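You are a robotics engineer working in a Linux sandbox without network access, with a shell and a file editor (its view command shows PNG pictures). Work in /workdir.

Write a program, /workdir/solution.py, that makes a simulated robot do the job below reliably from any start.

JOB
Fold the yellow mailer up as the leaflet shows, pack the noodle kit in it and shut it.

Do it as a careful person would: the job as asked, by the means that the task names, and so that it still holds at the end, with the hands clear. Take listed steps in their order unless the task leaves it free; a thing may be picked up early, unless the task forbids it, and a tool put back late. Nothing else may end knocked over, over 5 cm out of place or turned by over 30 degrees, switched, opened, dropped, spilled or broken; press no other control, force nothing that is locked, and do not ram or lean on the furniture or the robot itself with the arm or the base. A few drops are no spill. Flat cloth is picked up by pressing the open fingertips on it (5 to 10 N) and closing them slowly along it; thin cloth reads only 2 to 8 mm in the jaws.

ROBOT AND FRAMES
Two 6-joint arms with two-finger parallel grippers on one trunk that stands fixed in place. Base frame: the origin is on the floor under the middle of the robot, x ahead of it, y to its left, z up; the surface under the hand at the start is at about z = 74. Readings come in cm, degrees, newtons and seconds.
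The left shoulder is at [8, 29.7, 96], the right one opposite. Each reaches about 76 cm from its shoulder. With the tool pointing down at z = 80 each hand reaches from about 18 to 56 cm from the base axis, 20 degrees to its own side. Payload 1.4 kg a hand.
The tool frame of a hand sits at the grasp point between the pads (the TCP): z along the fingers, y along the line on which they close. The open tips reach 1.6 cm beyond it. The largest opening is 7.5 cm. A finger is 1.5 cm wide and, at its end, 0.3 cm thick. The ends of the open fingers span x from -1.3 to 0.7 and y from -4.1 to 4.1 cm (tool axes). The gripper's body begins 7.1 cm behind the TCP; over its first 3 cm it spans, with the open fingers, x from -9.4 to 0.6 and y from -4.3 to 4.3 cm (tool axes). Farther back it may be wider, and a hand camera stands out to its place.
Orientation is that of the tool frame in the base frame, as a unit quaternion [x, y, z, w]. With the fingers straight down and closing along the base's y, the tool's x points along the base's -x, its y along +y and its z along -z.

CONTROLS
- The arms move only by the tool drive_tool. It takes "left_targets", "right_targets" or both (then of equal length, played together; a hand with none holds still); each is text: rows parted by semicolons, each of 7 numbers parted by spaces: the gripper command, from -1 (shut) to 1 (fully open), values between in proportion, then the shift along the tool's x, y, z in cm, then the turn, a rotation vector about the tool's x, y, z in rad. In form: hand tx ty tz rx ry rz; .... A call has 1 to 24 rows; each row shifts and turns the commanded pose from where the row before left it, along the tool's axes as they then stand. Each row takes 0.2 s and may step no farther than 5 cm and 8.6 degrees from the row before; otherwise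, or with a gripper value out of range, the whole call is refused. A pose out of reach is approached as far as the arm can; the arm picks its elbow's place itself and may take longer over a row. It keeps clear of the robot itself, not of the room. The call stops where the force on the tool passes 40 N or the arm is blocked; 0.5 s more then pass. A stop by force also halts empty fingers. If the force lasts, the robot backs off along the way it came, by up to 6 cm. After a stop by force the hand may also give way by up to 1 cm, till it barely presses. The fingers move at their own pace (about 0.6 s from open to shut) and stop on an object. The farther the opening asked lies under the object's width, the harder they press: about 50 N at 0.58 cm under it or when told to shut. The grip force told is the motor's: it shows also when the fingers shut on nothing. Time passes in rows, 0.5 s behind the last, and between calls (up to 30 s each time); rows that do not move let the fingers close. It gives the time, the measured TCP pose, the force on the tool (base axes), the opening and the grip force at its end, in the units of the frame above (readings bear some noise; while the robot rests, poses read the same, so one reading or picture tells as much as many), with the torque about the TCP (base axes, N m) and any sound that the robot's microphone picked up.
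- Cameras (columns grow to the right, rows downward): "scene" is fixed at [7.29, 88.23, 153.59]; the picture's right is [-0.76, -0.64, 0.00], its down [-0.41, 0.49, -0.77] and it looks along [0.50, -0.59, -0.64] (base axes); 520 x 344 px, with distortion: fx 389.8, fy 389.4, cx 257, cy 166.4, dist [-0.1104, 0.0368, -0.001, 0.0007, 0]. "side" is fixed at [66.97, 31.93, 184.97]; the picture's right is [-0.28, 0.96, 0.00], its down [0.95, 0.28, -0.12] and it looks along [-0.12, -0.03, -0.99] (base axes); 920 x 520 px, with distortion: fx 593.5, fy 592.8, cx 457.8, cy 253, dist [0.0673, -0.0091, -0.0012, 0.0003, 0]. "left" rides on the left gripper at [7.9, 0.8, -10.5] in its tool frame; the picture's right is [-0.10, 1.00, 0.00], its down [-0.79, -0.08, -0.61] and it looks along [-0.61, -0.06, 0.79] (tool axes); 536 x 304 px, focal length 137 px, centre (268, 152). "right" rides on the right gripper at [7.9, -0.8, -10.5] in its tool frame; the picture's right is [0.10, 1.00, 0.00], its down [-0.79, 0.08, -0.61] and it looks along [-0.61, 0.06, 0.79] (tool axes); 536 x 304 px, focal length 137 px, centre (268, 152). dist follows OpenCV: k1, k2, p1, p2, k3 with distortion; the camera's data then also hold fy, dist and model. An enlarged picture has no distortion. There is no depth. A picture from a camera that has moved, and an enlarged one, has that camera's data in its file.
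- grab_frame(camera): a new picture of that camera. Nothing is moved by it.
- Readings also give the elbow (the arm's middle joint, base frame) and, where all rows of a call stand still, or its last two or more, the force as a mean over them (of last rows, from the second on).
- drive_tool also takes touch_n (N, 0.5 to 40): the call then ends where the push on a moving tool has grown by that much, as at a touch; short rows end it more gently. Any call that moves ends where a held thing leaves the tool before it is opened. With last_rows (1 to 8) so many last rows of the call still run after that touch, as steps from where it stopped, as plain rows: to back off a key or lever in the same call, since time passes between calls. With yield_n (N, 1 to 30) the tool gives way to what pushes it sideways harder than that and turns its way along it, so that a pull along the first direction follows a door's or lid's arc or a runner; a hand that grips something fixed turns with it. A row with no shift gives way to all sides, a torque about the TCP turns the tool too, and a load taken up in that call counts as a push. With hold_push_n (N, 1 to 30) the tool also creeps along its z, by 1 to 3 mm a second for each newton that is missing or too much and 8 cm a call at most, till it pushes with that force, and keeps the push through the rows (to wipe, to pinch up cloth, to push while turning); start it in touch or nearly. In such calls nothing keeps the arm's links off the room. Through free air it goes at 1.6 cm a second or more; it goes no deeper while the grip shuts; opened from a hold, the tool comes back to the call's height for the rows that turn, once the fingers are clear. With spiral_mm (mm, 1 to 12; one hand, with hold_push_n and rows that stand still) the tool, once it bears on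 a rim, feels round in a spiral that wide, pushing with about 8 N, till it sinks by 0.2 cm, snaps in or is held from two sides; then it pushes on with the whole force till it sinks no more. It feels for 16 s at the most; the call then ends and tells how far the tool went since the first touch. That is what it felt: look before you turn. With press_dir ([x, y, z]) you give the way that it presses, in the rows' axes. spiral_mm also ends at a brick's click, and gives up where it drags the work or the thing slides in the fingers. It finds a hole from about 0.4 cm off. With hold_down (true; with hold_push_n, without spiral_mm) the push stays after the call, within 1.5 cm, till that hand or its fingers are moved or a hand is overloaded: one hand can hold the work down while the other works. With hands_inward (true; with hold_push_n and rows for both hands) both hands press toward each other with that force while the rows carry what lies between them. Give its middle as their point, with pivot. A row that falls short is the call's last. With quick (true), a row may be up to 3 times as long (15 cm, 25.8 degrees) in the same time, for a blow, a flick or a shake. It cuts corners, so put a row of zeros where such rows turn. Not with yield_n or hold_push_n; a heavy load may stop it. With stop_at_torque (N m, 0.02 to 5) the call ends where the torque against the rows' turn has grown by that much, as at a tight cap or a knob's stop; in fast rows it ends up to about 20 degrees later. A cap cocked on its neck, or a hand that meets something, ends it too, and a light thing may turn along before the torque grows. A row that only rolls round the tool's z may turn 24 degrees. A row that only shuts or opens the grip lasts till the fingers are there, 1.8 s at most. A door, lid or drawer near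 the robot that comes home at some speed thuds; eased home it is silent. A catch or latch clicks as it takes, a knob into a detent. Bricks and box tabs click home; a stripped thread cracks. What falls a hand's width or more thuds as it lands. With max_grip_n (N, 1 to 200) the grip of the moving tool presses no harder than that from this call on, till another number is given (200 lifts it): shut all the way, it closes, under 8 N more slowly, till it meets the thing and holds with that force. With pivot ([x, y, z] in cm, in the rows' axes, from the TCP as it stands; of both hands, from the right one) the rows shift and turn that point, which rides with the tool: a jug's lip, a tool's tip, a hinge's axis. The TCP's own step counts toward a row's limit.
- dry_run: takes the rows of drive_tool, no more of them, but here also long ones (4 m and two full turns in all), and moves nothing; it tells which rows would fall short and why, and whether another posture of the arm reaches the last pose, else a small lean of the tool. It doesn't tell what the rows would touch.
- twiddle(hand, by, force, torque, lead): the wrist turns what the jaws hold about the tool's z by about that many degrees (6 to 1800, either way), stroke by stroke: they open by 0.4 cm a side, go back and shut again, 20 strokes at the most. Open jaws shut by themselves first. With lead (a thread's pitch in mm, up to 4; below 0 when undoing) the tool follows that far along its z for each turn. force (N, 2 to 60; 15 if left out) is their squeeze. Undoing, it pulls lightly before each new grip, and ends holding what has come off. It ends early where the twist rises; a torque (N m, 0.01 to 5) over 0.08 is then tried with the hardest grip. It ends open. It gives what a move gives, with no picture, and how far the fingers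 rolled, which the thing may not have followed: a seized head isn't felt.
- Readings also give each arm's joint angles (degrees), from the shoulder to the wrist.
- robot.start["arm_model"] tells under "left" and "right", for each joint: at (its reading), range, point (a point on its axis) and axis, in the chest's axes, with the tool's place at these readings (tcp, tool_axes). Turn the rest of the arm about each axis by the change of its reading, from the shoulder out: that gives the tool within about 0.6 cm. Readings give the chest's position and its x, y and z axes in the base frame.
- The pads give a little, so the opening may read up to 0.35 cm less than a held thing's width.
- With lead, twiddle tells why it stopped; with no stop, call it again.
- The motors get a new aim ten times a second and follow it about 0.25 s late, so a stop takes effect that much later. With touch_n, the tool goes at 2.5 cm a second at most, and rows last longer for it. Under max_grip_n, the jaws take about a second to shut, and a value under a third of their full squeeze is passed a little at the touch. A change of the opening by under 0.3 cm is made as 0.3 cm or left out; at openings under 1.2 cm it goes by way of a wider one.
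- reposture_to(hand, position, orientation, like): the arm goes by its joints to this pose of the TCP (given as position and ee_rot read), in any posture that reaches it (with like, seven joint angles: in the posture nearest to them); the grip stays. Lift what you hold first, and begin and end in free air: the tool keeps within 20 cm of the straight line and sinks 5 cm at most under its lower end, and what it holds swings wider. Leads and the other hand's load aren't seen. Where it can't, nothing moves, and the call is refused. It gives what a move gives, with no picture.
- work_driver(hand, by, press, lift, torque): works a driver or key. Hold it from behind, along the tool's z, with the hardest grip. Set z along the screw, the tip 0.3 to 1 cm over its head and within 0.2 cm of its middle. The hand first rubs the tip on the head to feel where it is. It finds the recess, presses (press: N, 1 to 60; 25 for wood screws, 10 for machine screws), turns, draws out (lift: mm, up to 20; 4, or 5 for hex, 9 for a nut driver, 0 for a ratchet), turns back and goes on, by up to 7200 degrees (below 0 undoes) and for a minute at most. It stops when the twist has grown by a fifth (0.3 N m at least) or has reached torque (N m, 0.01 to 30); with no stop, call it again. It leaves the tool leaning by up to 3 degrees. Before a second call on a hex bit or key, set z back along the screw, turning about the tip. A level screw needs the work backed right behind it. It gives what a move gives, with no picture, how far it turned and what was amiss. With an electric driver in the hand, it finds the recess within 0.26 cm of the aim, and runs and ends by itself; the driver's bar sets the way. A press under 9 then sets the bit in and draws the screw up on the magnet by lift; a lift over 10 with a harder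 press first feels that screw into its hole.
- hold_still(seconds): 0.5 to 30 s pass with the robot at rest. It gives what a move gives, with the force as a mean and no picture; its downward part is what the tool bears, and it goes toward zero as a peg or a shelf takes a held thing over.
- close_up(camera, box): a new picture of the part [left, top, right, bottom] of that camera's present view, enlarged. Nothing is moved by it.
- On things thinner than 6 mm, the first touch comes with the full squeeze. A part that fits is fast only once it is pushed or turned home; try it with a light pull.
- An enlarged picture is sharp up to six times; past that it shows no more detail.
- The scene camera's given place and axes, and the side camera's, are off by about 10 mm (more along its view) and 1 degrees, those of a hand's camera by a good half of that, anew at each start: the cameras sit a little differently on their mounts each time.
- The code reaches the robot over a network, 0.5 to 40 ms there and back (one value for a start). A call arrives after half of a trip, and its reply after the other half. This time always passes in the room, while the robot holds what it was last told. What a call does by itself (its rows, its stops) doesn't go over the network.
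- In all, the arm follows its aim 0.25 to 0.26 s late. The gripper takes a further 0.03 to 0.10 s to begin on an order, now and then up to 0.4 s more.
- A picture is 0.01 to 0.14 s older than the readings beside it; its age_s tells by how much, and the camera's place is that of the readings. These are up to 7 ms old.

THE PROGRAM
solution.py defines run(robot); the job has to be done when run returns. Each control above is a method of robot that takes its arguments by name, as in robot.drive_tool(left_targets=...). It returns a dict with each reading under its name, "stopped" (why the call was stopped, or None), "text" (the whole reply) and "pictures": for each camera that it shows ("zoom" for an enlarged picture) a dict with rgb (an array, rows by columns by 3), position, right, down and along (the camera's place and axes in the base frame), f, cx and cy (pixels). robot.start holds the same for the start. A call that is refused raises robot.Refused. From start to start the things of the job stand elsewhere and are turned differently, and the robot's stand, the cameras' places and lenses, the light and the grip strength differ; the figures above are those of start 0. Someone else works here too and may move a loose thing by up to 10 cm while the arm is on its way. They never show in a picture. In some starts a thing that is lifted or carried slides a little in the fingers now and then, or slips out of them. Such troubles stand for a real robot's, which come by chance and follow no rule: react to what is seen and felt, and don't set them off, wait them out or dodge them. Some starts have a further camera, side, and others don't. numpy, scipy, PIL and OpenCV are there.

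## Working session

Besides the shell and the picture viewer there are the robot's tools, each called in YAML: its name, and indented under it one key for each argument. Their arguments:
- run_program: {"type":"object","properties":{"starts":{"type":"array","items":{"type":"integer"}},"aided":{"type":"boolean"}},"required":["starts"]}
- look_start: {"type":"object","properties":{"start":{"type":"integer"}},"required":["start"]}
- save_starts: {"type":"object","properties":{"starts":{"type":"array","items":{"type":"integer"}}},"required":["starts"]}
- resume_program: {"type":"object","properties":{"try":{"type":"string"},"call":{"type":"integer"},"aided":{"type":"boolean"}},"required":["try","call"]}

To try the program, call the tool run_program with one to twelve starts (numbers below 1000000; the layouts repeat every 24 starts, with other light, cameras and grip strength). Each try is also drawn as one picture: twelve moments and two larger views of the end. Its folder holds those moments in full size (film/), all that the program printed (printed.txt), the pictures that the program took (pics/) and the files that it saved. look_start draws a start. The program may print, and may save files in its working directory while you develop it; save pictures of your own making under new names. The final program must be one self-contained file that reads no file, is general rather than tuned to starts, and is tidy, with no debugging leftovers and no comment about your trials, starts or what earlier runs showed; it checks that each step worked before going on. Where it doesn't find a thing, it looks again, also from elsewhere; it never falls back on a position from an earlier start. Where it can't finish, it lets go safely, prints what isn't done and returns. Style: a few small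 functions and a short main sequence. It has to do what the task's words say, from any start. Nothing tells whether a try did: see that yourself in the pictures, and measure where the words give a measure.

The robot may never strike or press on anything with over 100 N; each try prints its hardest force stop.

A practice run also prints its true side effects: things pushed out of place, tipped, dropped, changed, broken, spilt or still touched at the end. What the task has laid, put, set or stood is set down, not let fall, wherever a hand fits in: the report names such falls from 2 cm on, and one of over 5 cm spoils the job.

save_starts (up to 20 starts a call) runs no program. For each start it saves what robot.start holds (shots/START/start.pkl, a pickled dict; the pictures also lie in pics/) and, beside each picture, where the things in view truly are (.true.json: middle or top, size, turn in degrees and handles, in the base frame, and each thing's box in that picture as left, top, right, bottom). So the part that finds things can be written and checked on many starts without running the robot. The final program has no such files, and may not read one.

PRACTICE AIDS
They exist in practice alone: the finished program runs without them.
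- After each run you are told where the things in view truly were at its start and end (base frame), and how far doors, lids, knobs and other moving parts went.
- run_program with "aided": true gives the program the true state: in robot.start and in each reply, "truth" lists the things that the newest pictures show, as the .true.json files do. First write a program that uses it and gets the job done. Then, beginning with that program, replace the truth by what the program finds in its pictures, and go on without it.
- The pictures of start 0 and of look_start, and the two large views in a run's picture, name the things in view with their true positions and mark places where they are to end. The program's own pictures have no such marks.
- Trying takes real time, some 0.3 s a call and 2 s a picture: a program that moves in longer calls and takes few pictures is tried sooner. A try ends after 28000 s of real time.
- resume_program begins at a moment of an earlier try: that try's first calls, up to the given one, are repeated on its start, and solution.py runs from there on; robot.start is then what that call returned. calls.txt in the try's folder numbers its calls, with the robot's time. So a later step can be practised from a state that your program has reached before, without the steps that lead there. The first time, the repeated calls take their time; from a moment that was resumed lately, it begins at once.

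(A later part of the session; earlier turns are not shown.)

run_program:
  starts: [69,2,7,10,16,18,32,38]
  aided: true

```text
start 69: the program ran to its end; ended at 1212 s after 660 calls; force stops 0; side effects: none; picture: runs/158_start69/film.png
truly, at the start (base frame, cm): yellow mailer middle [44.4, -7.2, 74.1], turned -38.0 degrees; noodle kit middle [38.6, -31.6, 75.9], turned 46.0 degrees; yellow mailer inside top [44.7, -6.9, 74.2], turned -38.0 degrees; yellow mailer left inner wall middle [28.4, 5.2, 74.1], turned to 0.0 degrees (shut 90.0, open 0.0); yellow mailer left wall top middle [31.0, 3.2, 74.1], turned to 0.0 degrees (shut 90.0, open 0.0); yellow mailer left outer wall middle [33.6, 1.1, 74.1], turned to 0.0 degrees (shut 90.0, open 0.0); yellow mailer left front ear middle [28.0, -6.6, 74.1], turned to -0.0 degrees (shut 90.0, open 0.0); yellow mailer left back ear middle [39.8, 8.5, 74.1], turned to 0.0 degrees (shut 90.0, open 0.0); yellow mailer front wall middle [38.5, -14.9, 74.1], turned to 0.0 degrees (shut 90.0, open 0.0); yellow mailer right front ear middle [49.1, -22.9, 74.1], turned to -0.0 degrees (shut 90.0, open 0.0); yellow mailer back wall middle [50.4, 0.4, 74.1], turned to -0.0 degrees (shut 90.0, open 0.0); yellow mailer left lid wing middle [46.8, 15.6, 74.1], turned to 0.0 degrees (shut 90.0, open 0.0); yellow mailer right outer wall middle [55.2, -15.6, 74.1], turned to 0.0 degrees (shut 90.0, open 0.0); yellow mailer right wall top middle [57.9, -17.7, 74.1], turned to 0.0 degrees (shut 90.0, open 0.0); yellow mailer lid middle [56.2, 8.0, 74.1], turned to 0.0 degrees (shut 90.0, open 0.0); yellow mailer right inner wall middle [60.5, -19.7, 74.1], turned to 0.0 degrees (shut 90.0, open 0.0)
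truly, at the end (base frame, cm): yellow mailer middle [43.2, 0.8, 74.1], turned -90.0 degrees; noodle kit middle [42.6, 0.4, 76.1], turned 90.0 degrees; yellow mailer left wall top middle [43.1, 11.2, 80.3], turned to 87.1 degrees (shut 90.0, open 0.0); yellow mailer right wall top middle [43.2, -9.6, 80.3], turned to 87.0 degrees (shut 90.0, open 0.0); yellow mailer left outer wall middle [43.1, 11.4, 77.2], turned to 89.6 degrees (shut 90.0, open 0.0); yellow mailer left lid wing middle [43.0, 10.5, 77.7], turned to 91.2 degrees (shut 90.0, open 0.0); yellow mailer left inner wall middle [43.1, 10.9, 77.3], turned to 92.2 degrees (shut 90.0, open 0.0); yellow mailer right outer wall middle [43.2, -9.8, 77.2], turned to 89.6 degrees (shut 90.0, open 0.0); yellow mailer right lid wing middle [43.1, -8.9, 77.7], turned to 91.4 degrees (shut 90.0, open 0.0); yellow mailer right inner wall middle [43.2, -9.3, 77.3], turned to 92.3 degrees (shut 90.0, open 0.0); yellow mailer lid middle [43.2, 0.8, 80.1], turned to 91.4 degrees (shut 90.0, open 0.0); yellow mailer tuck flap middle [36.8, 0.8, 77.1], turned to 88.1 degrees (shut 90.0, open 0.0); yellow mailer front wall middle [36.5, 0.8, 77.2], turned to 89.4 degrees (shut 90.0, open 0.0); leaflet middle [79.0, 40.6, 87.3], turned -93.0 degrees
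truly, parts that move: yellow mailer left inner wall turns from 90 (shut) to 0 (open) degrees: 0 at the start, 0 to 106 on the way, 92.2 at the end; yellow mailer left wall top turns from 90 (shut) to 0 (open) degrees: 0 at the start, 0 to 102.1 on the way, 87.1 at the end; yellow mailer left outer wall turns from 90 (shut) to 0 (open) degrees: 0 at the start, 0 to 90.4 on the way, 89.6 at the end; yellow mailer left front ear turns from 90 (shut) to 0 (open) degrees: -0 at the start, -12.3 to 151.2 on the way, 89.6 at the end; yellow mailer left back ear turns from 90 (shut) to 0 (open) degrees: 0 at the start, -19.4 to 148.9 on the way, 89.6 at the end; yellow mailer front wall turns from 90 (shut) to 0 (open) degrees: 0 at the start, 0 to 144 on the way, 89.4 at the end; yellow mailer right front ear turns from 90 (shut) to 0 (open) degrees: -0 at the start, -12.3 to 153.5 on the way, 89.6 at the end; yellow mailer back wall turns from 90 (shut) to 0 (open) degrees: -0 at the start, -0 to 146.2 on the way, 91.2 at the end
The noodle kit is packed and the mailer is shut.

start 2: the program ran to its end; ended at 1262 s after 685 calls; force stops 0; side effects: none; picture: runs/158_start2/film.png
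truly, at the start (base frame, cm): yellow mailer middle [46.1, 30.6, 74.1], turned 26.0 degrees; noodle kit middle [48.4, -11.9, 75.9], turned -155.0 degrees; yellow mailer inside top [45.9, 31.0, 74.2], turned 26.0 degrees; yellow mailer left back ear middle [29.9, 33.5, 74.1], turned to 0.0 degrees (shut 90.0, open 0.0); yellow mailer left wall top middle [30.7, 23.3, 74.1], turned to -0.0 degrees (shut 90.0, open 0.0); yellow mailer left inner wall middle [27.8, 21.8, 74.1], turned to -0.0 degrees (shut 90.0, open 0.0); yellow mailer left outer wall middle [33.7, 24.7, 74.1], turned to -0.0 degrees (shut 90.0, open 0.0); yellow mailer left lid wing middle [26.7, 43.0, 74.1], turned to 0.0 degrees (shut 90.0, open 0.0); yellow mailer left front ear middle [38.2, 16.3, 74.1], turned to -0.0 degrees (shut 90.0, open 0.0); yellow mailer back wall middle [41.9, 39.4, 74.1], turned to -0.0 degrees (shut 90.0, open 0.0); yellow mailer lid middle [37.7, 48.0, 74.1], turned to 0.0 degrees (shut 90.0, open 0.0); yellow mailer front wall middle [50.3, 21.9, 74.1], turned to 0.0 degrees (shut 90.0, open 0.0); yellow mailer tuck flap middle [33.7, 56.4, 74.1], turned to 0.0 degrees (shut 90.0, open 0.0); yellow mailer right back ear middle [53.9, 45.0, 74.1], turned to 0.0 degrees (shut 90.0, open 0.0); yellow mailer right lid wing middle [48.5, 53.5, 74.1], turned to 0.0 degrees (shut 90.0, open 0.0); yellow mailer right outer wall middle [58.4, 36.6, 74.1], turned to 0.0 degrees (shut 90.0, open 0.0)
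truly, at the end (base frame, cm): yellow mailer middle [43.0, 0.8, 74.1], turned -90.0 degrees; noodle kit middle [42.0, 0.2, 76.1], turned -89.0 degrees; yellow mailer left wall top middle [42.9, 11.1, 80.3], turned to 87.0 degrees (shut 90.0, open 0.0); yellow mailer right wall top middle [43.0, -9.6, 80.3], turned to 88.0 degrees (shut 90.0, open 0.0); yellow mailer left outer wall middle [42.9, 11.4, 77.2], turned to 89.6 degrees (shut 90.0, open 0.0); yellow mailer left lid wing middle [42.8, 10.5, 77.7], turned to 91.3 degrees (shut 90.0, open 0.0); yellow mailer left inner wall middle [42.9, 10.8, 77.3], turned to 92.3 degrees (shut 90.0, open 0.0); yellow mailer right outer wall middle [43.0, -9.8, 77.2], turned to 89.6 degrees (shut 90.0, open 0.0); yellow mailer right lid wing middle [42.9, -9.0, 77.7], turned to 90.5 degrees (shut 90.0, open 0.0); yellow mailer right inner wall middle [43.0, -9.3, 77.3], turned to 91.3 degrees (shut 90.0, open 0.0); yellow mailer lid middle [43.0, 0.8, 80.1], turned to 91.5 degrees (shut 90.0, open 0.0); yellow mailer back wall middle [49.5, 0.8, 77.2], turned to 90.3 degrees (shut 90.0, open 0.0); yellow mailer tuck flap middle [36.6, 0.7, 77.1], turned to 88.1 degrees (shut 90.0, open 0.0); yellow mailer front wall middle [36.3, 0.7, 77.2], turned to 89.4 degrees (shut 90.0, open 0.0)
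truly, parts that move: yellow mailer left back ear turns from 90 (shut) to 0 (open) degrees: 0 at the start, -27.4 to 152.7 on the way, 89.6 at the end; yellow mailer left wall top turns from 90 (shut) to 0 (open) degrees: -0 at the start, -0 to 103.9 on the way, 87 at the end; yellow mailer left inner wall turns from 90 (shut) to 0 (open) degrees: -0 at the start, -0 to 104.9 on the way, 92.3 at the end; yellow mailer left outer wall turns from 90 (shut) to 0 (open) degrees: -0 at the start, -0 to 90.4 on the way, 89.6 at the end; yellow mailer left lid wing turns from 90 (shut) to 0 (open) degrees: 0 at the start, -15.8 to 153.8 on the way, 91.3 at the end; yellow mailer left front ear turns from 90 (shut) to 0 (open) degrees: -0 at the start, -10.4 to 151.4 on the way, 89.6 at the end; yellow mailer back wall turns from 90 (shut) to 0 (open) degrees: -0 at the start, -0 to 149 on the way, 90.3 at the end; yellow mailer lid turns from 90 (shut) to 0 (open) degrees: 0 at the start, -9.7 to 91.5 on the way, 91.5 at the end
The noodle kit is packed and the mailer is shut.

start 7: the program ran to its end; ended at 1258 s after 690 calls; force stops 0; side effects: none; picture: runs/158_start7/film.png
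truly, at the start (base frame, cm): yellow mailer middle [45.9, 27.1, 74.1], turned -62.0 degrees; noodle kit middle [55.8, -16.2, 75.9], turned -62.0 degrees; yellow mailer inside top [46.2, 27.2, 74.2], turned -62.0 degrees; yellow mailer left front ear middle [31.1, 34.3, 74.1], turned to -0.0 degrees (shut 90.0, open 0.0); yellow mailer front wall middle [37.3, 22.5, 74.1], turned to 0.0 degrees (shut 90.0, open 0.0); yellow mailer left outer wall middle [39.4, 39.1, 74.1], turned to 0.0 degrees (shut 90.0, open 0.0); yellow mailer left wall top middle [37.8, 42.1, 74.1], turned to 0.0 degrees (shut 90.0, open 0.0); yellow mailer left inner wall middle [36.2, 45.0, 74.1], turned to 0.0 degrees (shut 90.0, open 0.0); yellow mailer right front ear middle [43.7, 10.8, 74.1], turned to -0.0 degrees (shut 90.0, open 0.0); yellow mailer left back ear middle [48.0, 43.3, 74.1], turned to 0.0 degrees (shut 90.0, open 0.0); yellow mailer back wall middle [54.4, 31.7, 74.1], turned to -0.0 degrees (shut 90.0, open 0.0); yellow mailer right outer wall middle [52.3, 15.0, 74.1], turned to 0.0 degrees (shut 90.0, open 0.0); yellow mailer right wall top middle [53.9, 12.1, 74.1], turned to 0.0 degrees (shut 90.0, open 0.0); yellow mailer right inner wall middle [55.5, 9.2, 74.1], turned to 0.0 degrees (shut 90.0, open 0.0); yellow mailer right back ear middle [60.6, 19.9, 74.1], turned to 0.0 degrees (shut 90.0, open 0.0); yellow mailer left lid wing middle [57.3, 47.0, 74.1], turned to 0.0 degrees (shut 90.0, open 0.0)
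truly, at the end (base frame, cm): yellow mailer middle [42.9, 0.4, 74.1], turned -92.0 degrees; noodle kit middle [42.4, 0.5, 76.1], turned 88.0 degrees; yellow mailer inside top [43.3, 0.4, 74.2], turned -92.0 degrees; yellow mailer left wall top middle [43.3, 10.8, 80.3], turned to 86.8 degrees (shut 90.0, open 0.0); yellow mailer right wall top middle [42.6, -10.0, 80.3], turned to 86.9 degrees (shut 90.0, open 0.0); yellow mailer left outer wall middle [43.3, 11.0, 77.2], turned to 89.6 degrees (shut 90.0, open 0.0); yellow mailer left lid wing middle [43.2, 10.1, 77.7], turned to 90.9 degrees (shut 90.0, open 0.0); yellow mailer left inner wall middle [43.3, 10.5, 77.3], turned to 92.5 degrees (shut 90.0, open 0.0); yellow mailer right outer wall middle [42.6, -10.2, 77.2], turned to 89.6 degrees (shut 90.0, open 0.0); yellow mailer right lid wing middle [42.5, -9.3, 77.7], turned to 91.0 degrees (shut 90.0, open 0.0); yellow mailer right inner wall middle [42.6, -9.7, 77.3], turned to 92.4 degrees (shut 90.0, open 0.0); yellow mailer lid middle [43.0, 0.4, 80.1], turned to 91.5 degrees (shut 90.0, open 0.0); yellow mailer back wall middle [49.5, 0.2, 77.2], turned to 90.4 degrees (shut 90.0, open 0.0); yellow mailer tuck flap middle [36.5, 0.6, 77.1], turned to 88.1 degrees (shut 90.0, open 0.0); yellow mailer front wall middle [36.3, 0.6, 77.2], turned to 89.4 degrees (shut 90.0, open 0.0)
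truly, parts that move: yellow mailer left front ear turns from 90 (shut) to 0 (open) degrees: -0 at the start, -9.1 to 151.6 on the way, 89.6 at the end; yellow mailer front wall turns from 90 (shut) to 0 (open) degrees: 0 at the start, 0 to 142.4 on the way, 89.4 at the end; yellow mailer left outer wall turns from 90 (shut) to 0 (open) degrees: 0 at the start, 0 to 90.4 on the way, 89.6 at the end; yellow mailer left wall top turns from 90 (shut) to 0 (open) degrees: 0 at the start, -0.1 to 103.9 on the way, 86.8 at the end; yellow mailer left inner wall turns from 90 (shut) to 0 (open) degrees: 0 at the start, 0 to 112.7 on the way, 92.5 at the end; yellow mailer right front ear turns from 90 (shut) to 0 (open) degrees: -0 at the start, -9.1 to 151.5 on the way, 89.6 at the end; yellow mailer left back ear turns from 90 (shut) to 0 (open) degrees: 0 at the start, -27.4 to 151.3 on the way, 89.6 at the end; yellow mailer back wall turns from 90 (shut) to 0 (open) degrees: -0 at the start, -0 to 149 on the way, 90.4 at the end
The noodle kit is packed and the mailer is shut.

start 10: the program ran to its end; ended at 1290 s after 704 calls; force stops 0; side effects: none; picture: runs/158_start10/film.png
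truly, at the start (base frame, cm): yellow mailer middle [37.1, 2.7, 74.1], turned -106.0 degrees; noodle kit middle [67.0, -23.2, 75.9], turned 130.0 degrees; yellow mailer inside top [37.5, 2.6, 74.2], turned -106.0 degrees; yellow mailer right inner wall middle [31.6, -16.9, 74.1], turned to 0.0 degrees (shut 90.0, open 0.0); yellow mailer right wall top middle [32.5, -13.7, 74.1], turned to 0.0 degrees (shut 90.0, open 0.0); yellow mailer right back ear middle [42.7, -12.7, 74.1], turned to 0.0 degrees (shut 90.0, open 0.0); yellow mailer right outer wall middle [33.4, -10.5, 74.1], turned to 0.0 degrees (shut 90.0, open 0.0); yellow mailer left front ear middle [31.5, 18.1, 74.1], turned to -0.0 degrees (shut 90.0, open 0.0); yellow mailer front wall middle [27.8, 5.3, 74.1], turned to 0.0 degrees (shut 90.0, open 0.0); yellow mailer left outer wall middle [40.8, 15.9, 74.1], turned to 0.0 degrees (shut 90.0, open 0.0); yellow mailer left wall top middle [41.7, 19.1, 74.1], turned to 0.0 degrees (shut 90.0, open 0.0); yellow mailer right lid wing middle [52.6, -14.3, 74.1], turned to 0.0 degrees (shut 90.0, open 0.0); yellow mailer left inner wall middle [42.6, 22.3, 74.1], turned to 0.0 degrees (shut 90.0, open 0.0); yellow mailer right front ear middle [24.3, -7.5, 74.1], turned to -0.0 degrees (shut 90.0, open 0.0); yellow mailer left back ear middle [49.9, 12.9, 74.1], turned to 0.0 degrees (shut 90.0, open 0.0); yellow mailer back wall middle [46.4, 0.1, 74.1], turned to -0.0 degrees (shut 90.0, open 0.0)
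truly, at the end (base frame, cm): yellow mailer middle [42.6, 0.3, 74.1], turned -88.0 degrees; noodle kit middle [41.8, 0.3, 76.1], turned -87.0 degrees; yellow mailer inside top [43.0, 0.3, 74.2], turned -88.0 degrees; yellow mailer left wall top middle [42.3, 10.6, 80.3], turned to 87.3 degrees (shut 90.0, open 0.0); yellow mailer right wall top middle [43.0, -10.1, 80.3], turned to 87.3 degrees (shut 90.0, open 0.0); yellow mailer right outer wall middle [43.0, -10.3, 77.2], turned to 89.6 degrees (shut 90.0, open 0.0); yellow mailer left outer wall middle [42.2, 10.9, 77.2], turned to 89.6 degrees (shut 90.0, open 0.0); yellow mailer left lid wing middle [42.2, 10.0, 77.7], turned to 90.7 degrees (shut 90.0, open 0.0); yellow mailer right lid wing middle [42.9, -9.4, 77.7], turned to 91.0 degrees (shut 90.0, open 0.0); yellow mailer right inner wall middle [43.0, -9.8, 77.3], turned to 92.0 degrees (shut 90.0, open 0.0); yellow mailer lid middle [42.7, 0.3, 80.1], turned to 91.5 degrees (shut 90.0, open 0.0); yellow mailer tuck flap middle [36.2, 0.0, 77.1], turned to 88.1 degrees (shut 90.0, open 0.0); yellow mailer front wall middle [36.0, 0.0, 77.2], turned to 89.4 degrees (shut 90.0, open 0.0); leaflet middle [78.0, 49.6, 87.3], turned -91.0 degrees
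truly, parts that move: yellow mailer right inner wall turns from 90 (shut) to 0 (open) degrees: 0 at the start, -0.1 to 112.7 on the way, 92 at the end; yellow mailer right wall top turns from 90 (shut) to 0 (open) degrees: 0 at the start, 0 to 103.5 on the way, 87.3 at the end; yellow mailer right back ear turns from 90 (shut) to 0 (open) degrees: 0 at the start, -24.3 to 153.6 on the way, 89.6 at the end; yellow mailer right outer wall turns from 90 (shut) to 0 (open) degrees: 0 at the start, 0 to 90.4 on the way, 89.6 at the end; yellow mailer left front ear turns from 90 (shut) to 0 (open) degrees: -0 at the start, -8.1 to 151.5 on the way, 89.6 at the end; yellow mailer front wall turns from 90 (shut) to 0 (open) degrees: 0 at the start, 0 to 141.9 on the way, 89.4 at the end; yellow mailer left outer wall turns from 90 (shut) to 0 (open) degrees: 0 at the start, 0 to 90.4 on the way, 89.6 at the end; yellow mailer left wall top turns from 90 (shut) to 0 (open) degrees: 0 at the start, 0 to 103.6 on the way, 87.3 at the end
The noodle kit is packed and the mailer is shut.

start 16: the program ran to its end; ended at 1285 s after 689 calls; force stops 0; side effects: none; picture: runs/158_start16/film.png
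truly, at the start (base frame, cm): yellow mailer middle [40.9, 16.6, 74.1], turned -71.0 degrees; noodle kit middle [43.7, -33.7, 75.9], turned 136.0 degrees; yellow mailer inside top [41.3, 16.8, 74.2], turned -71.0 degrees; yellow mailer front wall middle [31.8, 13.4, 74.1], turned to 0.0 degrees (shut 90.0, open 0.0); yellow mailer right front ear middle [36.4, 0.9, 74.1], turned to -0.0 degrees (shut 90.0, open 0.0); yellow mailer left front ear middle [27.5, 26.0, 74.1], turned to -0.0 degrees (shut 90.0, open 0.0); yellow mailer right outer wall middle [45.5, 3.7, 74.1], turned to 0.0 degrees (shut 90.0, open 0.0); yellow mailer left outer wall middle [36.4, 29.5, 74.1], turned to 0.0 degrees (shut 90.0, open 0.0); yellow mailer right wall top middle [46.6, 0.6, 74.1], turned to 0.0 degrees (shut 90.0, open 0.0); yellow mailer left wall top middle [35.3, 32.7, 74.1], turned to 0.0 degrees (shut 90.0, open 0.0); yellow mailer back wall middle [50.1, 19.8, 74.1], turned to -0.0 degrees (shut 90.0, open 0.0); yellow mailer right inner wall middle [47.7, -2.5, 74.1], turned to 0.0 degrees (shut 90.0, open 0.0); yellow mailer left inner wall middle [34.2, 35.8, 74.1], turned to 0.0 degrees (shut 90.0, open 0.0); yellow mailer right back ear middle [54.4, 7.2, 74.1], turned to 0.0 degrees (shut 90.0, open 0.0); yellow mailer left back ear middle [45.5, 32.3, 74.1], turned to 0.0 degrees (shut 90.0, open 0.0); yellow mailer lid middle [59.1, 23.0, 74.1], turned to 0.0 degrees (shut 90.0, open 0.0)
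truly, at the end (base frame, cm): yellow mailer middle [43.1, 0.5, 74.1], turned -89.0 degrees; noodle kit middle [42.3, 0.4, 76.1], turned -89.0 degrees; yellow mailer inside top [43.5, 0.5, 74.2], turned -89.0 degrees; yellow mailer left wall top middle [42.9, 10.9, 80.3], turned to 87.0 degrees (shut 90.0, open 0.0); yellow mailer right wall top middle [43.2, -9.9, 80.3], turned to 87.6 degrees (shut 90.0, open 0.0); yellow mailer left outer wall middle [42.9, 11.1, 77.2], turned to 89.6 degrees (shut 90.0, open 0.0); yellow mailer left lid wing middle [42.9, 10.2, 77.7], turned to 91.4 degrees (shut 90.0, open 0.0); yellow mailer right outer wall middle [43.2, -10.1, 77.2], turned to 89.6 degrees (shut 90.0, open 0.0); yellow mailer right lid wing middle [43.1, -9.2, 77.7], turned to 91.0 degrees (shut 90.0, open 0.0); yellow mailer lid middle [43.2, 0.5, 80.1], turned to 91.5 degrees (shut 90.0, open 0.0); yellow mailer back wall middle [49.7, 0.6, 77.2], turned to 90.3 degrees (shut 90.0, open 0.0); yellow mailer tuck flap middle [36.7, 0.4, 77.1], turned to 88.1 degrees (shut 90.0, open 0.0); yellow mailer front wall middle [36.5, 0.4, 77.2], turned to 89.4 degrees (shut 90.0, open 0.0); leaflet middle [81.8, 45.7, 87.3], turned -90.0 degrees
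truly, parts that move: yellow mailer front wall turns from 90 (shut) to 0 (open) degrees: 0 at the start, 0 to 143.8 on the way, 89.4 at the end; yellow mailer right front ear turns from 90 (shut) to 0 (open) degrees: -0 at the start, -11.9 to 150.8 on the way, 89.6 at the end; yellow mailer left front ear turns from 90 (shut) to 0 (open) degrees: -0 at the start, -11.9 to 152.5 on the way, 89.6 at the end; yellow mailer right outer wall turns from 90 (shut) to 0 (open) degrees: 0 at the start, 0 to 90.4 on the way, 89.6 at the end; yellow mailer left outer wall turns from 90 (shut) to 0 (open) degrees: 0 at the start, 0 to 90.4 on the way, 89.6 at the end; yellow mailer right wall top turns from 90 (shut) to 0 (open) degrees: 0 at the start, 0 to 103.7 on the way, 87.6 at the end; yellow mailer left wall top turns from 90 (shut) to 0 (open) degrees: 0 at the start, -1.1 to 103.5 on the way, 87 at the end; yellow mailer back wall turns from 90 (shut) to 0 (open) degrees: -0 at the start, -0 to 149.8 on the way, 90.3 at the end
The noodle kit is packed and the mailer is shut.

start 18: the program ran to its end; ended at 1360 s after 744 calls; force stops 0; side effects: none; picture: runs/158_start18/film.png
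truly, at the start (base frame, cm): yellow mailer middle [41.1, 21.1, 74.1], turned -108.0 degrees; noodle kit middle [53.3, -15.8, 75.9], turned -18.0 degrees; yellow mailer inside top [41.5, 21.0, 74.2], turned -108.0 degrees; yellow mailer front wall middle [31.9, 24.0, 74.1], turned to 0.0 degrees (shut 90.0, open 0.0); yellow mailer left front ear middle [36.0, 36.7, 74.1], turned to -0.0 degrees (shut 90.0, open 0.0); yellow mailer left outer wall middle [45.2, 34.1, 74.1], turned to 0.0 degrees (shut 90.0, open 0.0); yellow mailer left wall top middle [46.2, 37.3, 74.1], turned to 0.0 degrees (shut 90.0, open 0.0); yellow mailer right front ear middle [28.0, 11.3, 74.1], turned to -0.0 degrees (shut 90.0, open 0.0); yellow mailer back wall middle [50.3, 18.2, 74.1], turned to -0.0 degrees (shut 90.0, open 0.0); yellow mailer right outer wall middle [37.0, 8.0, 74.1], turned to 0.0 degrees (shut 90.0, open 0.0); yellow mailer left inner wall middle [47.2, 40.5, 74.1], turned to 0.0 degrees (shut 90.0, open 0.0); yellow mailer left back ear middle [54.2, 30.9, 74.1], turned to 0.0 degrees (shut 90.0, open 0.0); yellow mailer right wall top middle [35.9, 4.9, 74.1], turned to 0.0 degrees (shut 90.0, open 0.0); yellow mailer right back ear middle [46.2, 5.5, 74.1], turned to 0.0 degrees (shut 90.0, open 0.0); yellow mailer right inner wall middle [35.0, 1.7, 74.1], turned to 0.0 degrees (shut 90.0, open 0.0); yellow mailer lid middle [59.5, 15.3, 74.1], turned to 0.0 degrees (shut 90.0, open 0.0)
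truly, at the end (base frame, cm): yellow mailer middle [43.0, 0.1, 74.1], turned -90.0 degrees; noodle kit middle [42.0, 0.1, 76.1], turned 91.0 degrees; yellow mailer inside top [43.4, 0.1, 74.2], turned -90.0 degrees; yellow mailer left wall top middle [42.9, 10.4, 80.3], turned to 87.7 degrees (shut 90.0, open 0.0); yellow mailer right wall top middle [43.0, -10.3, 80.3], turned to 87.7 degrees (shut 90.0, open 0.0); yellow mailer left outer wall middle [42.9, 10.7, 77.2], turned to 89.6 degrees (shut 90.0, open 0.0); yellow mailer left lid wing middle [42.9, 9.8, 77.7], turned to 90.9 degrees (shut 90.0, open 0.0); yellow mailer left inner wall middle [42.9, 10.1, 77.3], turned to 91.7 degrees (shut 90.0, open 0.0); yellow mailer right outer wall middle [43.0, -10.6, 77.2], turned to 89.6 degrees (shut 90.0, open 0.0); yellow mailer right lid wing middle [42.9, -9.6, 77.7], turned to 91.5 degrees (shut 90.0, open 0.0); yellow mailer lid middle [43.0, 0.1, 80.1], turned to 91.5 degrees (shut 90.0, open 0.0); yellow mailer back wall middle [49.5, 0.1, 77.2], turned to 90.3 degrees (shut 90.0, open 0.0); yellow mailer tuck flap middle [36.6, 0.0, 77.1], turned to 88.1 degrees (shut 90.0, open 0.0); yellow mailer front wall middle [36.3, 0.0, 77.2], turned to 89.4 degrees (shut 90.0, open 0.0)
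truly, parts that move: yellow mailer front wall turns from 90 (shut) to 0 (open) degrees: 0 at the start, 0 to 137 on the way, 89.4 at the end; yellow mailer left front ear turns from 90 (shut) to 0 (open) degrees: -0 at the start, -0 to 151.9 on the way, 89.6 at the end; yellow mailer left outer wall turns from 90 (shut) to 0 (open) degrees: 0 at the start, 0 to 90.4 on the way, 89.6 at the end; yellow mailer left wall top turns from 90 (shut) to 0 (open) degrees: 0 at the start, -0.6 to 103.5 on the way, 87.7 at the end; yellow mailer right front ear turns from 90 (shut) to 0 (open) degrees: -0 at the start, -0 to 151.2 on the way, 89.6 at the end; yellow mailer back wall turns from 90 (shut) to 0 (open) degrees: -0 at the start, -0 to 148.3 on the way, 90.3 at the end; yellow mailer right outer wall turns from 90 (shut) to 0 (open) degrees: 0 at the start, 0 to 90.4 on the way, 89.6 at the end; yellow mailer left inner wall turns from 90 (shut) to 0 (open) degrees: 0 at the start, -0.7 to 102.2 on the way, 91.7 at the end
The noodle kit is packed and the mailer is shut.

start 32: the program ran to its end; ended at 1308 s after 714 calls; force stops 0; side effects: none; picture: runs/158_start32/film.png
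truly, at the start (base frame, cm): yellow mailer middle [46.5, 18.0, 74.1], turned -129.0 degrees; noodle kit middle [46.7, -17.4, 75.9], turned 162.0 degrees; yellow mailer inside top [46.8, 17.7, 74.2], turned -129.0 degrees; yellow mailer right front ear middle [30.6, 13.8, 74.1], turned to -0.0 degrees (shut 90.0, open 0.0); yellow mailer front wall middle [39.0, 24.1, 74.1], turned to 0.0 degrees (shut 90.0, open 0.0); yellow mailer right outer wall middle [37.8, 7.4, 74.1], turned to 0.0 degrees (shut 90.0, open 0.0); yellow mailer right wall top middle [35.7, 4.8, 74.1], turned to 0.0 degrees (shut 90.0, open 0.0); yellow mailer right inner wall middle [33.6, 2.3, 74.1], turned to 0.0 degrees (shut 90.0, open 0.0); yellow mailer right back ear middle [45.4, 1.6, 74.1], turned to 0.0 degrees (shut 90.0, open 0.0); yellow mailer left front ear middle [47.5, 34.3, 74.1], turned to -0.0 degrees (shut 90.0, open 0.0); yellow mailer back wall middle [54.0, 11.8, 74.1], turned to -0.0 degrees (shut 90.0, open 0.0); yellow mailer left outer wall middle [55.2, 28.5, 74.1], turned to 0.0 degrees (shut 90.0, open 0.0); yellow mailer left wall top middle [57.3, 31.1, 74.1], turned to 0.0 degrees (shut 90.0, open 0.0); yellow mailer right lid wing middle [53.9, -3.8, 74.1], turned to 0.0 degrees (shut 90.0, open 0.0); yellow mailer left back ear middle [62.3, 22.2, 74.1], turned to 0.0 degrees (shut 90.0, open 0.0); yellow mailer left inner wall middle [59.4, 33.7, 74.1], turned to 0.0 degrees (shut 90.0, open 0.0)
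truly, at the end (base frame, cm): yellow mailer middle [43.3, 0.1, 74.1], turned -90.0 degrees; noodle kit middle [42.3, -0.1, 76.1], turned -89.0 degrees; yellow mailer inside top [43.7, 0.1, 74.2], turned -90.0 degrees; yellow mailer left wall top middle [43.2, 10.5, 80.3], turned to 87.6 degrees (shut 90.0, open 0.0); yellow mailer right wall top middle [43.3, -10.3, 80.3], turned to 87.0 degrees (shut 90.0, open 0.0); yellow mailer left outer wall middle [43.2, 10.7, 77.2], turned to 89.6 degrees (shut 90.0, open 0.0); yellow mailer left lid wing middle [43.1, 9.8, 77.7], turned to 90.8 degrees (shut 90.0, open 0.0); yellow mailer left inner wall middle [43.2, 10.2, 77.3], turned to 91.8 degrees (shut 90.0, open 0.0); yellow mailer right outer wall middle [43.3, -10.5, 77.2], turned to 89.6 degrees (shut 90.0, open 0.0); yellow mailer right lid wing middle [43.2, -9.6, 77.7], turned to 91.2 degrees (shut 90.0, open 0.0); yellow mailer right inner wall middle [43.3, -10.0, 77.3], turned to 92.3 degrees (shut 90.0, open 0.0); yellow mailer lid middle [43.3, 0.1, 80.1], turned to 91.4 degrees (shut 90.0, open 0.0); yellow mailer back wall middle [49.8, 0.1, 77.2], turned to 90.4 degrees (shut 90.0, open 0.0); yellow mailer tuck flap middle [36.9, 0.1, 77.1], turned to 88.2 degrees (shut 90.0, open 0.0); yellow mailer front wall middle [36.6, 0.1, 77.2], turned to 89.4 degrees (shut 90.0, open 0.0)
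truly, parts that move: yellow mailer right front ear turns from 90 (shut) to 0 (open) degrees: -0 at the start, -23 to 152 on the way, 89.6 at the end; yellow mailer front wall turns from 90 (shut) to 0 (open) degrees: 0 at the start, 0 to 147.5 on the way, 89.4 at the end; yellow mailer right outer wall turns from 90 (shut) to 0 (open) degrees: 0 at the start, 0 to 90.4 on the way, 89.6 at the end; yellow mailer right wall top turns from 90 (shut) to 0 (open) degrees: 0 at the start, -0.1 to 103.1 on the way, 87 at the end; yellow mailer right inner wall turns from 90 (shut) to 0 (open) degrees: 0 at the start, -0.1 to 108.5 on the way, 92.3 at the end; yellow mailer right back ear turns from 90 (shut) to 0 (open) degrees: 0 at the start, -25.6 to 160.4 on the way, 89.9 at the end; yellow mailer left front ear turns from 90 (shut) to 0 (open) degrees: -0 at the start, -23 to 150.4 on the way, 89.6 at the end; yellow mailer back wall turns from 90 (shut) to 0 (open) degrees: -0 at the start, -0 to 148.4 on the way, 90.4 at the end
The noodle kit is packed and the mailer is shut.

start 38: the program ran to its end; ended at 1380 s after 749 calls; force stops 0; side effects: none; picture: runs/158_start38/film.png
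truly, at the start (base frame, cm): yellow mailer middle [46.1, 30.4, 74.1], turned -142.0 degrees; noodle kit middle [44.3, -13.4, 75.9], turned -52.0 degrees; yellow mailer inside top [46.4, 30.1, 74.2], turned -142.0 degrees; yellow mailer right front ear middle [29.8, 29.8, 74.1], turned to -0.0 degrees (shut 90.0, open 0.0); yellow mailer right wall top middle [32.6, 20.0, 74.1], turned to 0.0 degrees (shut 90.0, open 0.0); yellow mailer right outer wall middle [35.3, 22.0, 74.1], turned to 0.0 degrees (shut 90.0, open 0.0); yellow mailer right inner wall middle [30.0, 18.0, 74.1], turned to 0.0 degrees (shut 90.0, open 0.0); yellow mailer front wall middle [40.2, 38.1, 74.1], turned to 0.0 degrees (shut 90.0, open 0.0); yellow mailer right back ear middle [41.4, 14.7, 74.1], turned to 0.0 degrees (shut 90.0, open 0.0); yellow mailer right lid wing middle [48.5, 7.6, 74.1], turned to 0.0 degrees (shut 90.0, open 0.0); yellow mailer back wall middle [52.1, 22.7, 74.1], turned to -0.0 degrees (shut 90.0, open 0.0); yellow mailer left front ear middle [50.8, 46.1, 74.1], turned to -0.0 degrees (shut 90.0, open 0.0); yellow mailer left outer wall middle [57.0, 38.8, 74.1], turned to 0.0 degrees (shut 90.0, open 0.0); yellow mailer lid middle [57.9, 15.2, 74.1], turned to 0.0 degrees (shut 90.0, open 0.0); yellow mailer left wall top middle [59.6, 40.8, 74.1], turned to 0.0 degrees (shut 90.0, open 0.0); yellow mailer tuck flap middle [63.6, 7.8, 74.1], turned to -0.0 degrees (shut 90.0, open 0.0)
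truly, at the end (base frame, cm): yellow mailer middle [43.4, -0.3, 74.1], turned -90.0 degrees; noodle kit middle [42.6, -0.3, 76.1], turned 90.0 degrees; yellow mailer right wall top middle [43.4, -10.7, 80.3], turned to 88.4 degrees (shut 90.0, open 0.0); yellow mailer left wall top middle [43.5, 10.1, 80.3], turned to 87.9 degrees (shut 90.0, open 0.0); yellow mailer right outer wall middle [43.4, -10.9, 77.2], turned to 89.6 degrees (shut 90.0, open 0.0); yellow mailer left outer wall middle [43.5, 10.3, 77.2], turned to 89.6 degrees (shut 90.0, open 0.0); yellow mailer left lid wing middle [43.4, 9.5, 77.7], turned to 89.3 degrees (shut 90.0, open 0.0); yellow mailer right lid wing middle [43.3, -10.0, 77.7], turned to 91.7 degrees (shut 90.0, open 0.0); yellow mailer right inner wall middle [43.4, -10.4, 77.3], turned to 90.9 degrees (shut 90.0, open 0.0); yellow mailer left inner wall middle [43.5, 9.8, 77.3], turned to 91.4 degrees (shut 90.0, open 0.0); yellow mailer lid middle [43.5, -0.3, 80.1], turned to 91.5 degrees (shut 90.0, open 0.0); yellow mailer back wall middle [50.0, -0.3, 77.2], turned to 90.3 degrees (shut 90.0, open 0.0); yellow mailer tuck flap middle [37.0, -0.2, 77.1], turned to 88.1 degrees (shut 90.0, open 0.0); yellow mailer front wall middle [36.8, -0.2, 77.2], turned to 89.4 degrees (shut 90.0, open 0.0)
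truly, parts that move: yellow mailer right front ear turns from 90 (shut) to 0 (open) degrees: -0 at the start, -9.9 to 153 on the way, 89.6 at the end; yellow mailer right wall top turns from 90 (shut) to 0 (open) degrees: 0 at the start, 0 to 103.2 on the way, 88.4 at the end; yellow mailer right outer wall turns from 90 (shut) to 0 (open) degrees: 0 at the start, 0 to 90.4 on the way, 89.6 at the end; yellow mailer right inner wall turns from 90 (shut) to 0 (open) degrees: 0 at the start, -0.1 to 100.7 on the way, 90.9 at the end; yellow mailer front wall turns from 90 (shut) to 0 (open) degrees: 0 at the start, 0 to 142.8 on the way, 89.4 at the end; yellow mailer right back ear turns from 90 (shut) to 0 (open) degrees: 0 at the start, -25.1 to 153.8 on the way, 89.6 at the end; yellow mailer right lid wing turns from 90 (shut) to 0 (open) degrees: 0 at the start, -17.2 to 154.4 on the way, 91.7 at the end; yellow mailer back wall turns from 90 (shut) to 0 (open) degrees: -0 at the start, -0 to 148.2 on the way, 90.3 at the end
The noodle kit is packed and the mailer is shut.
```

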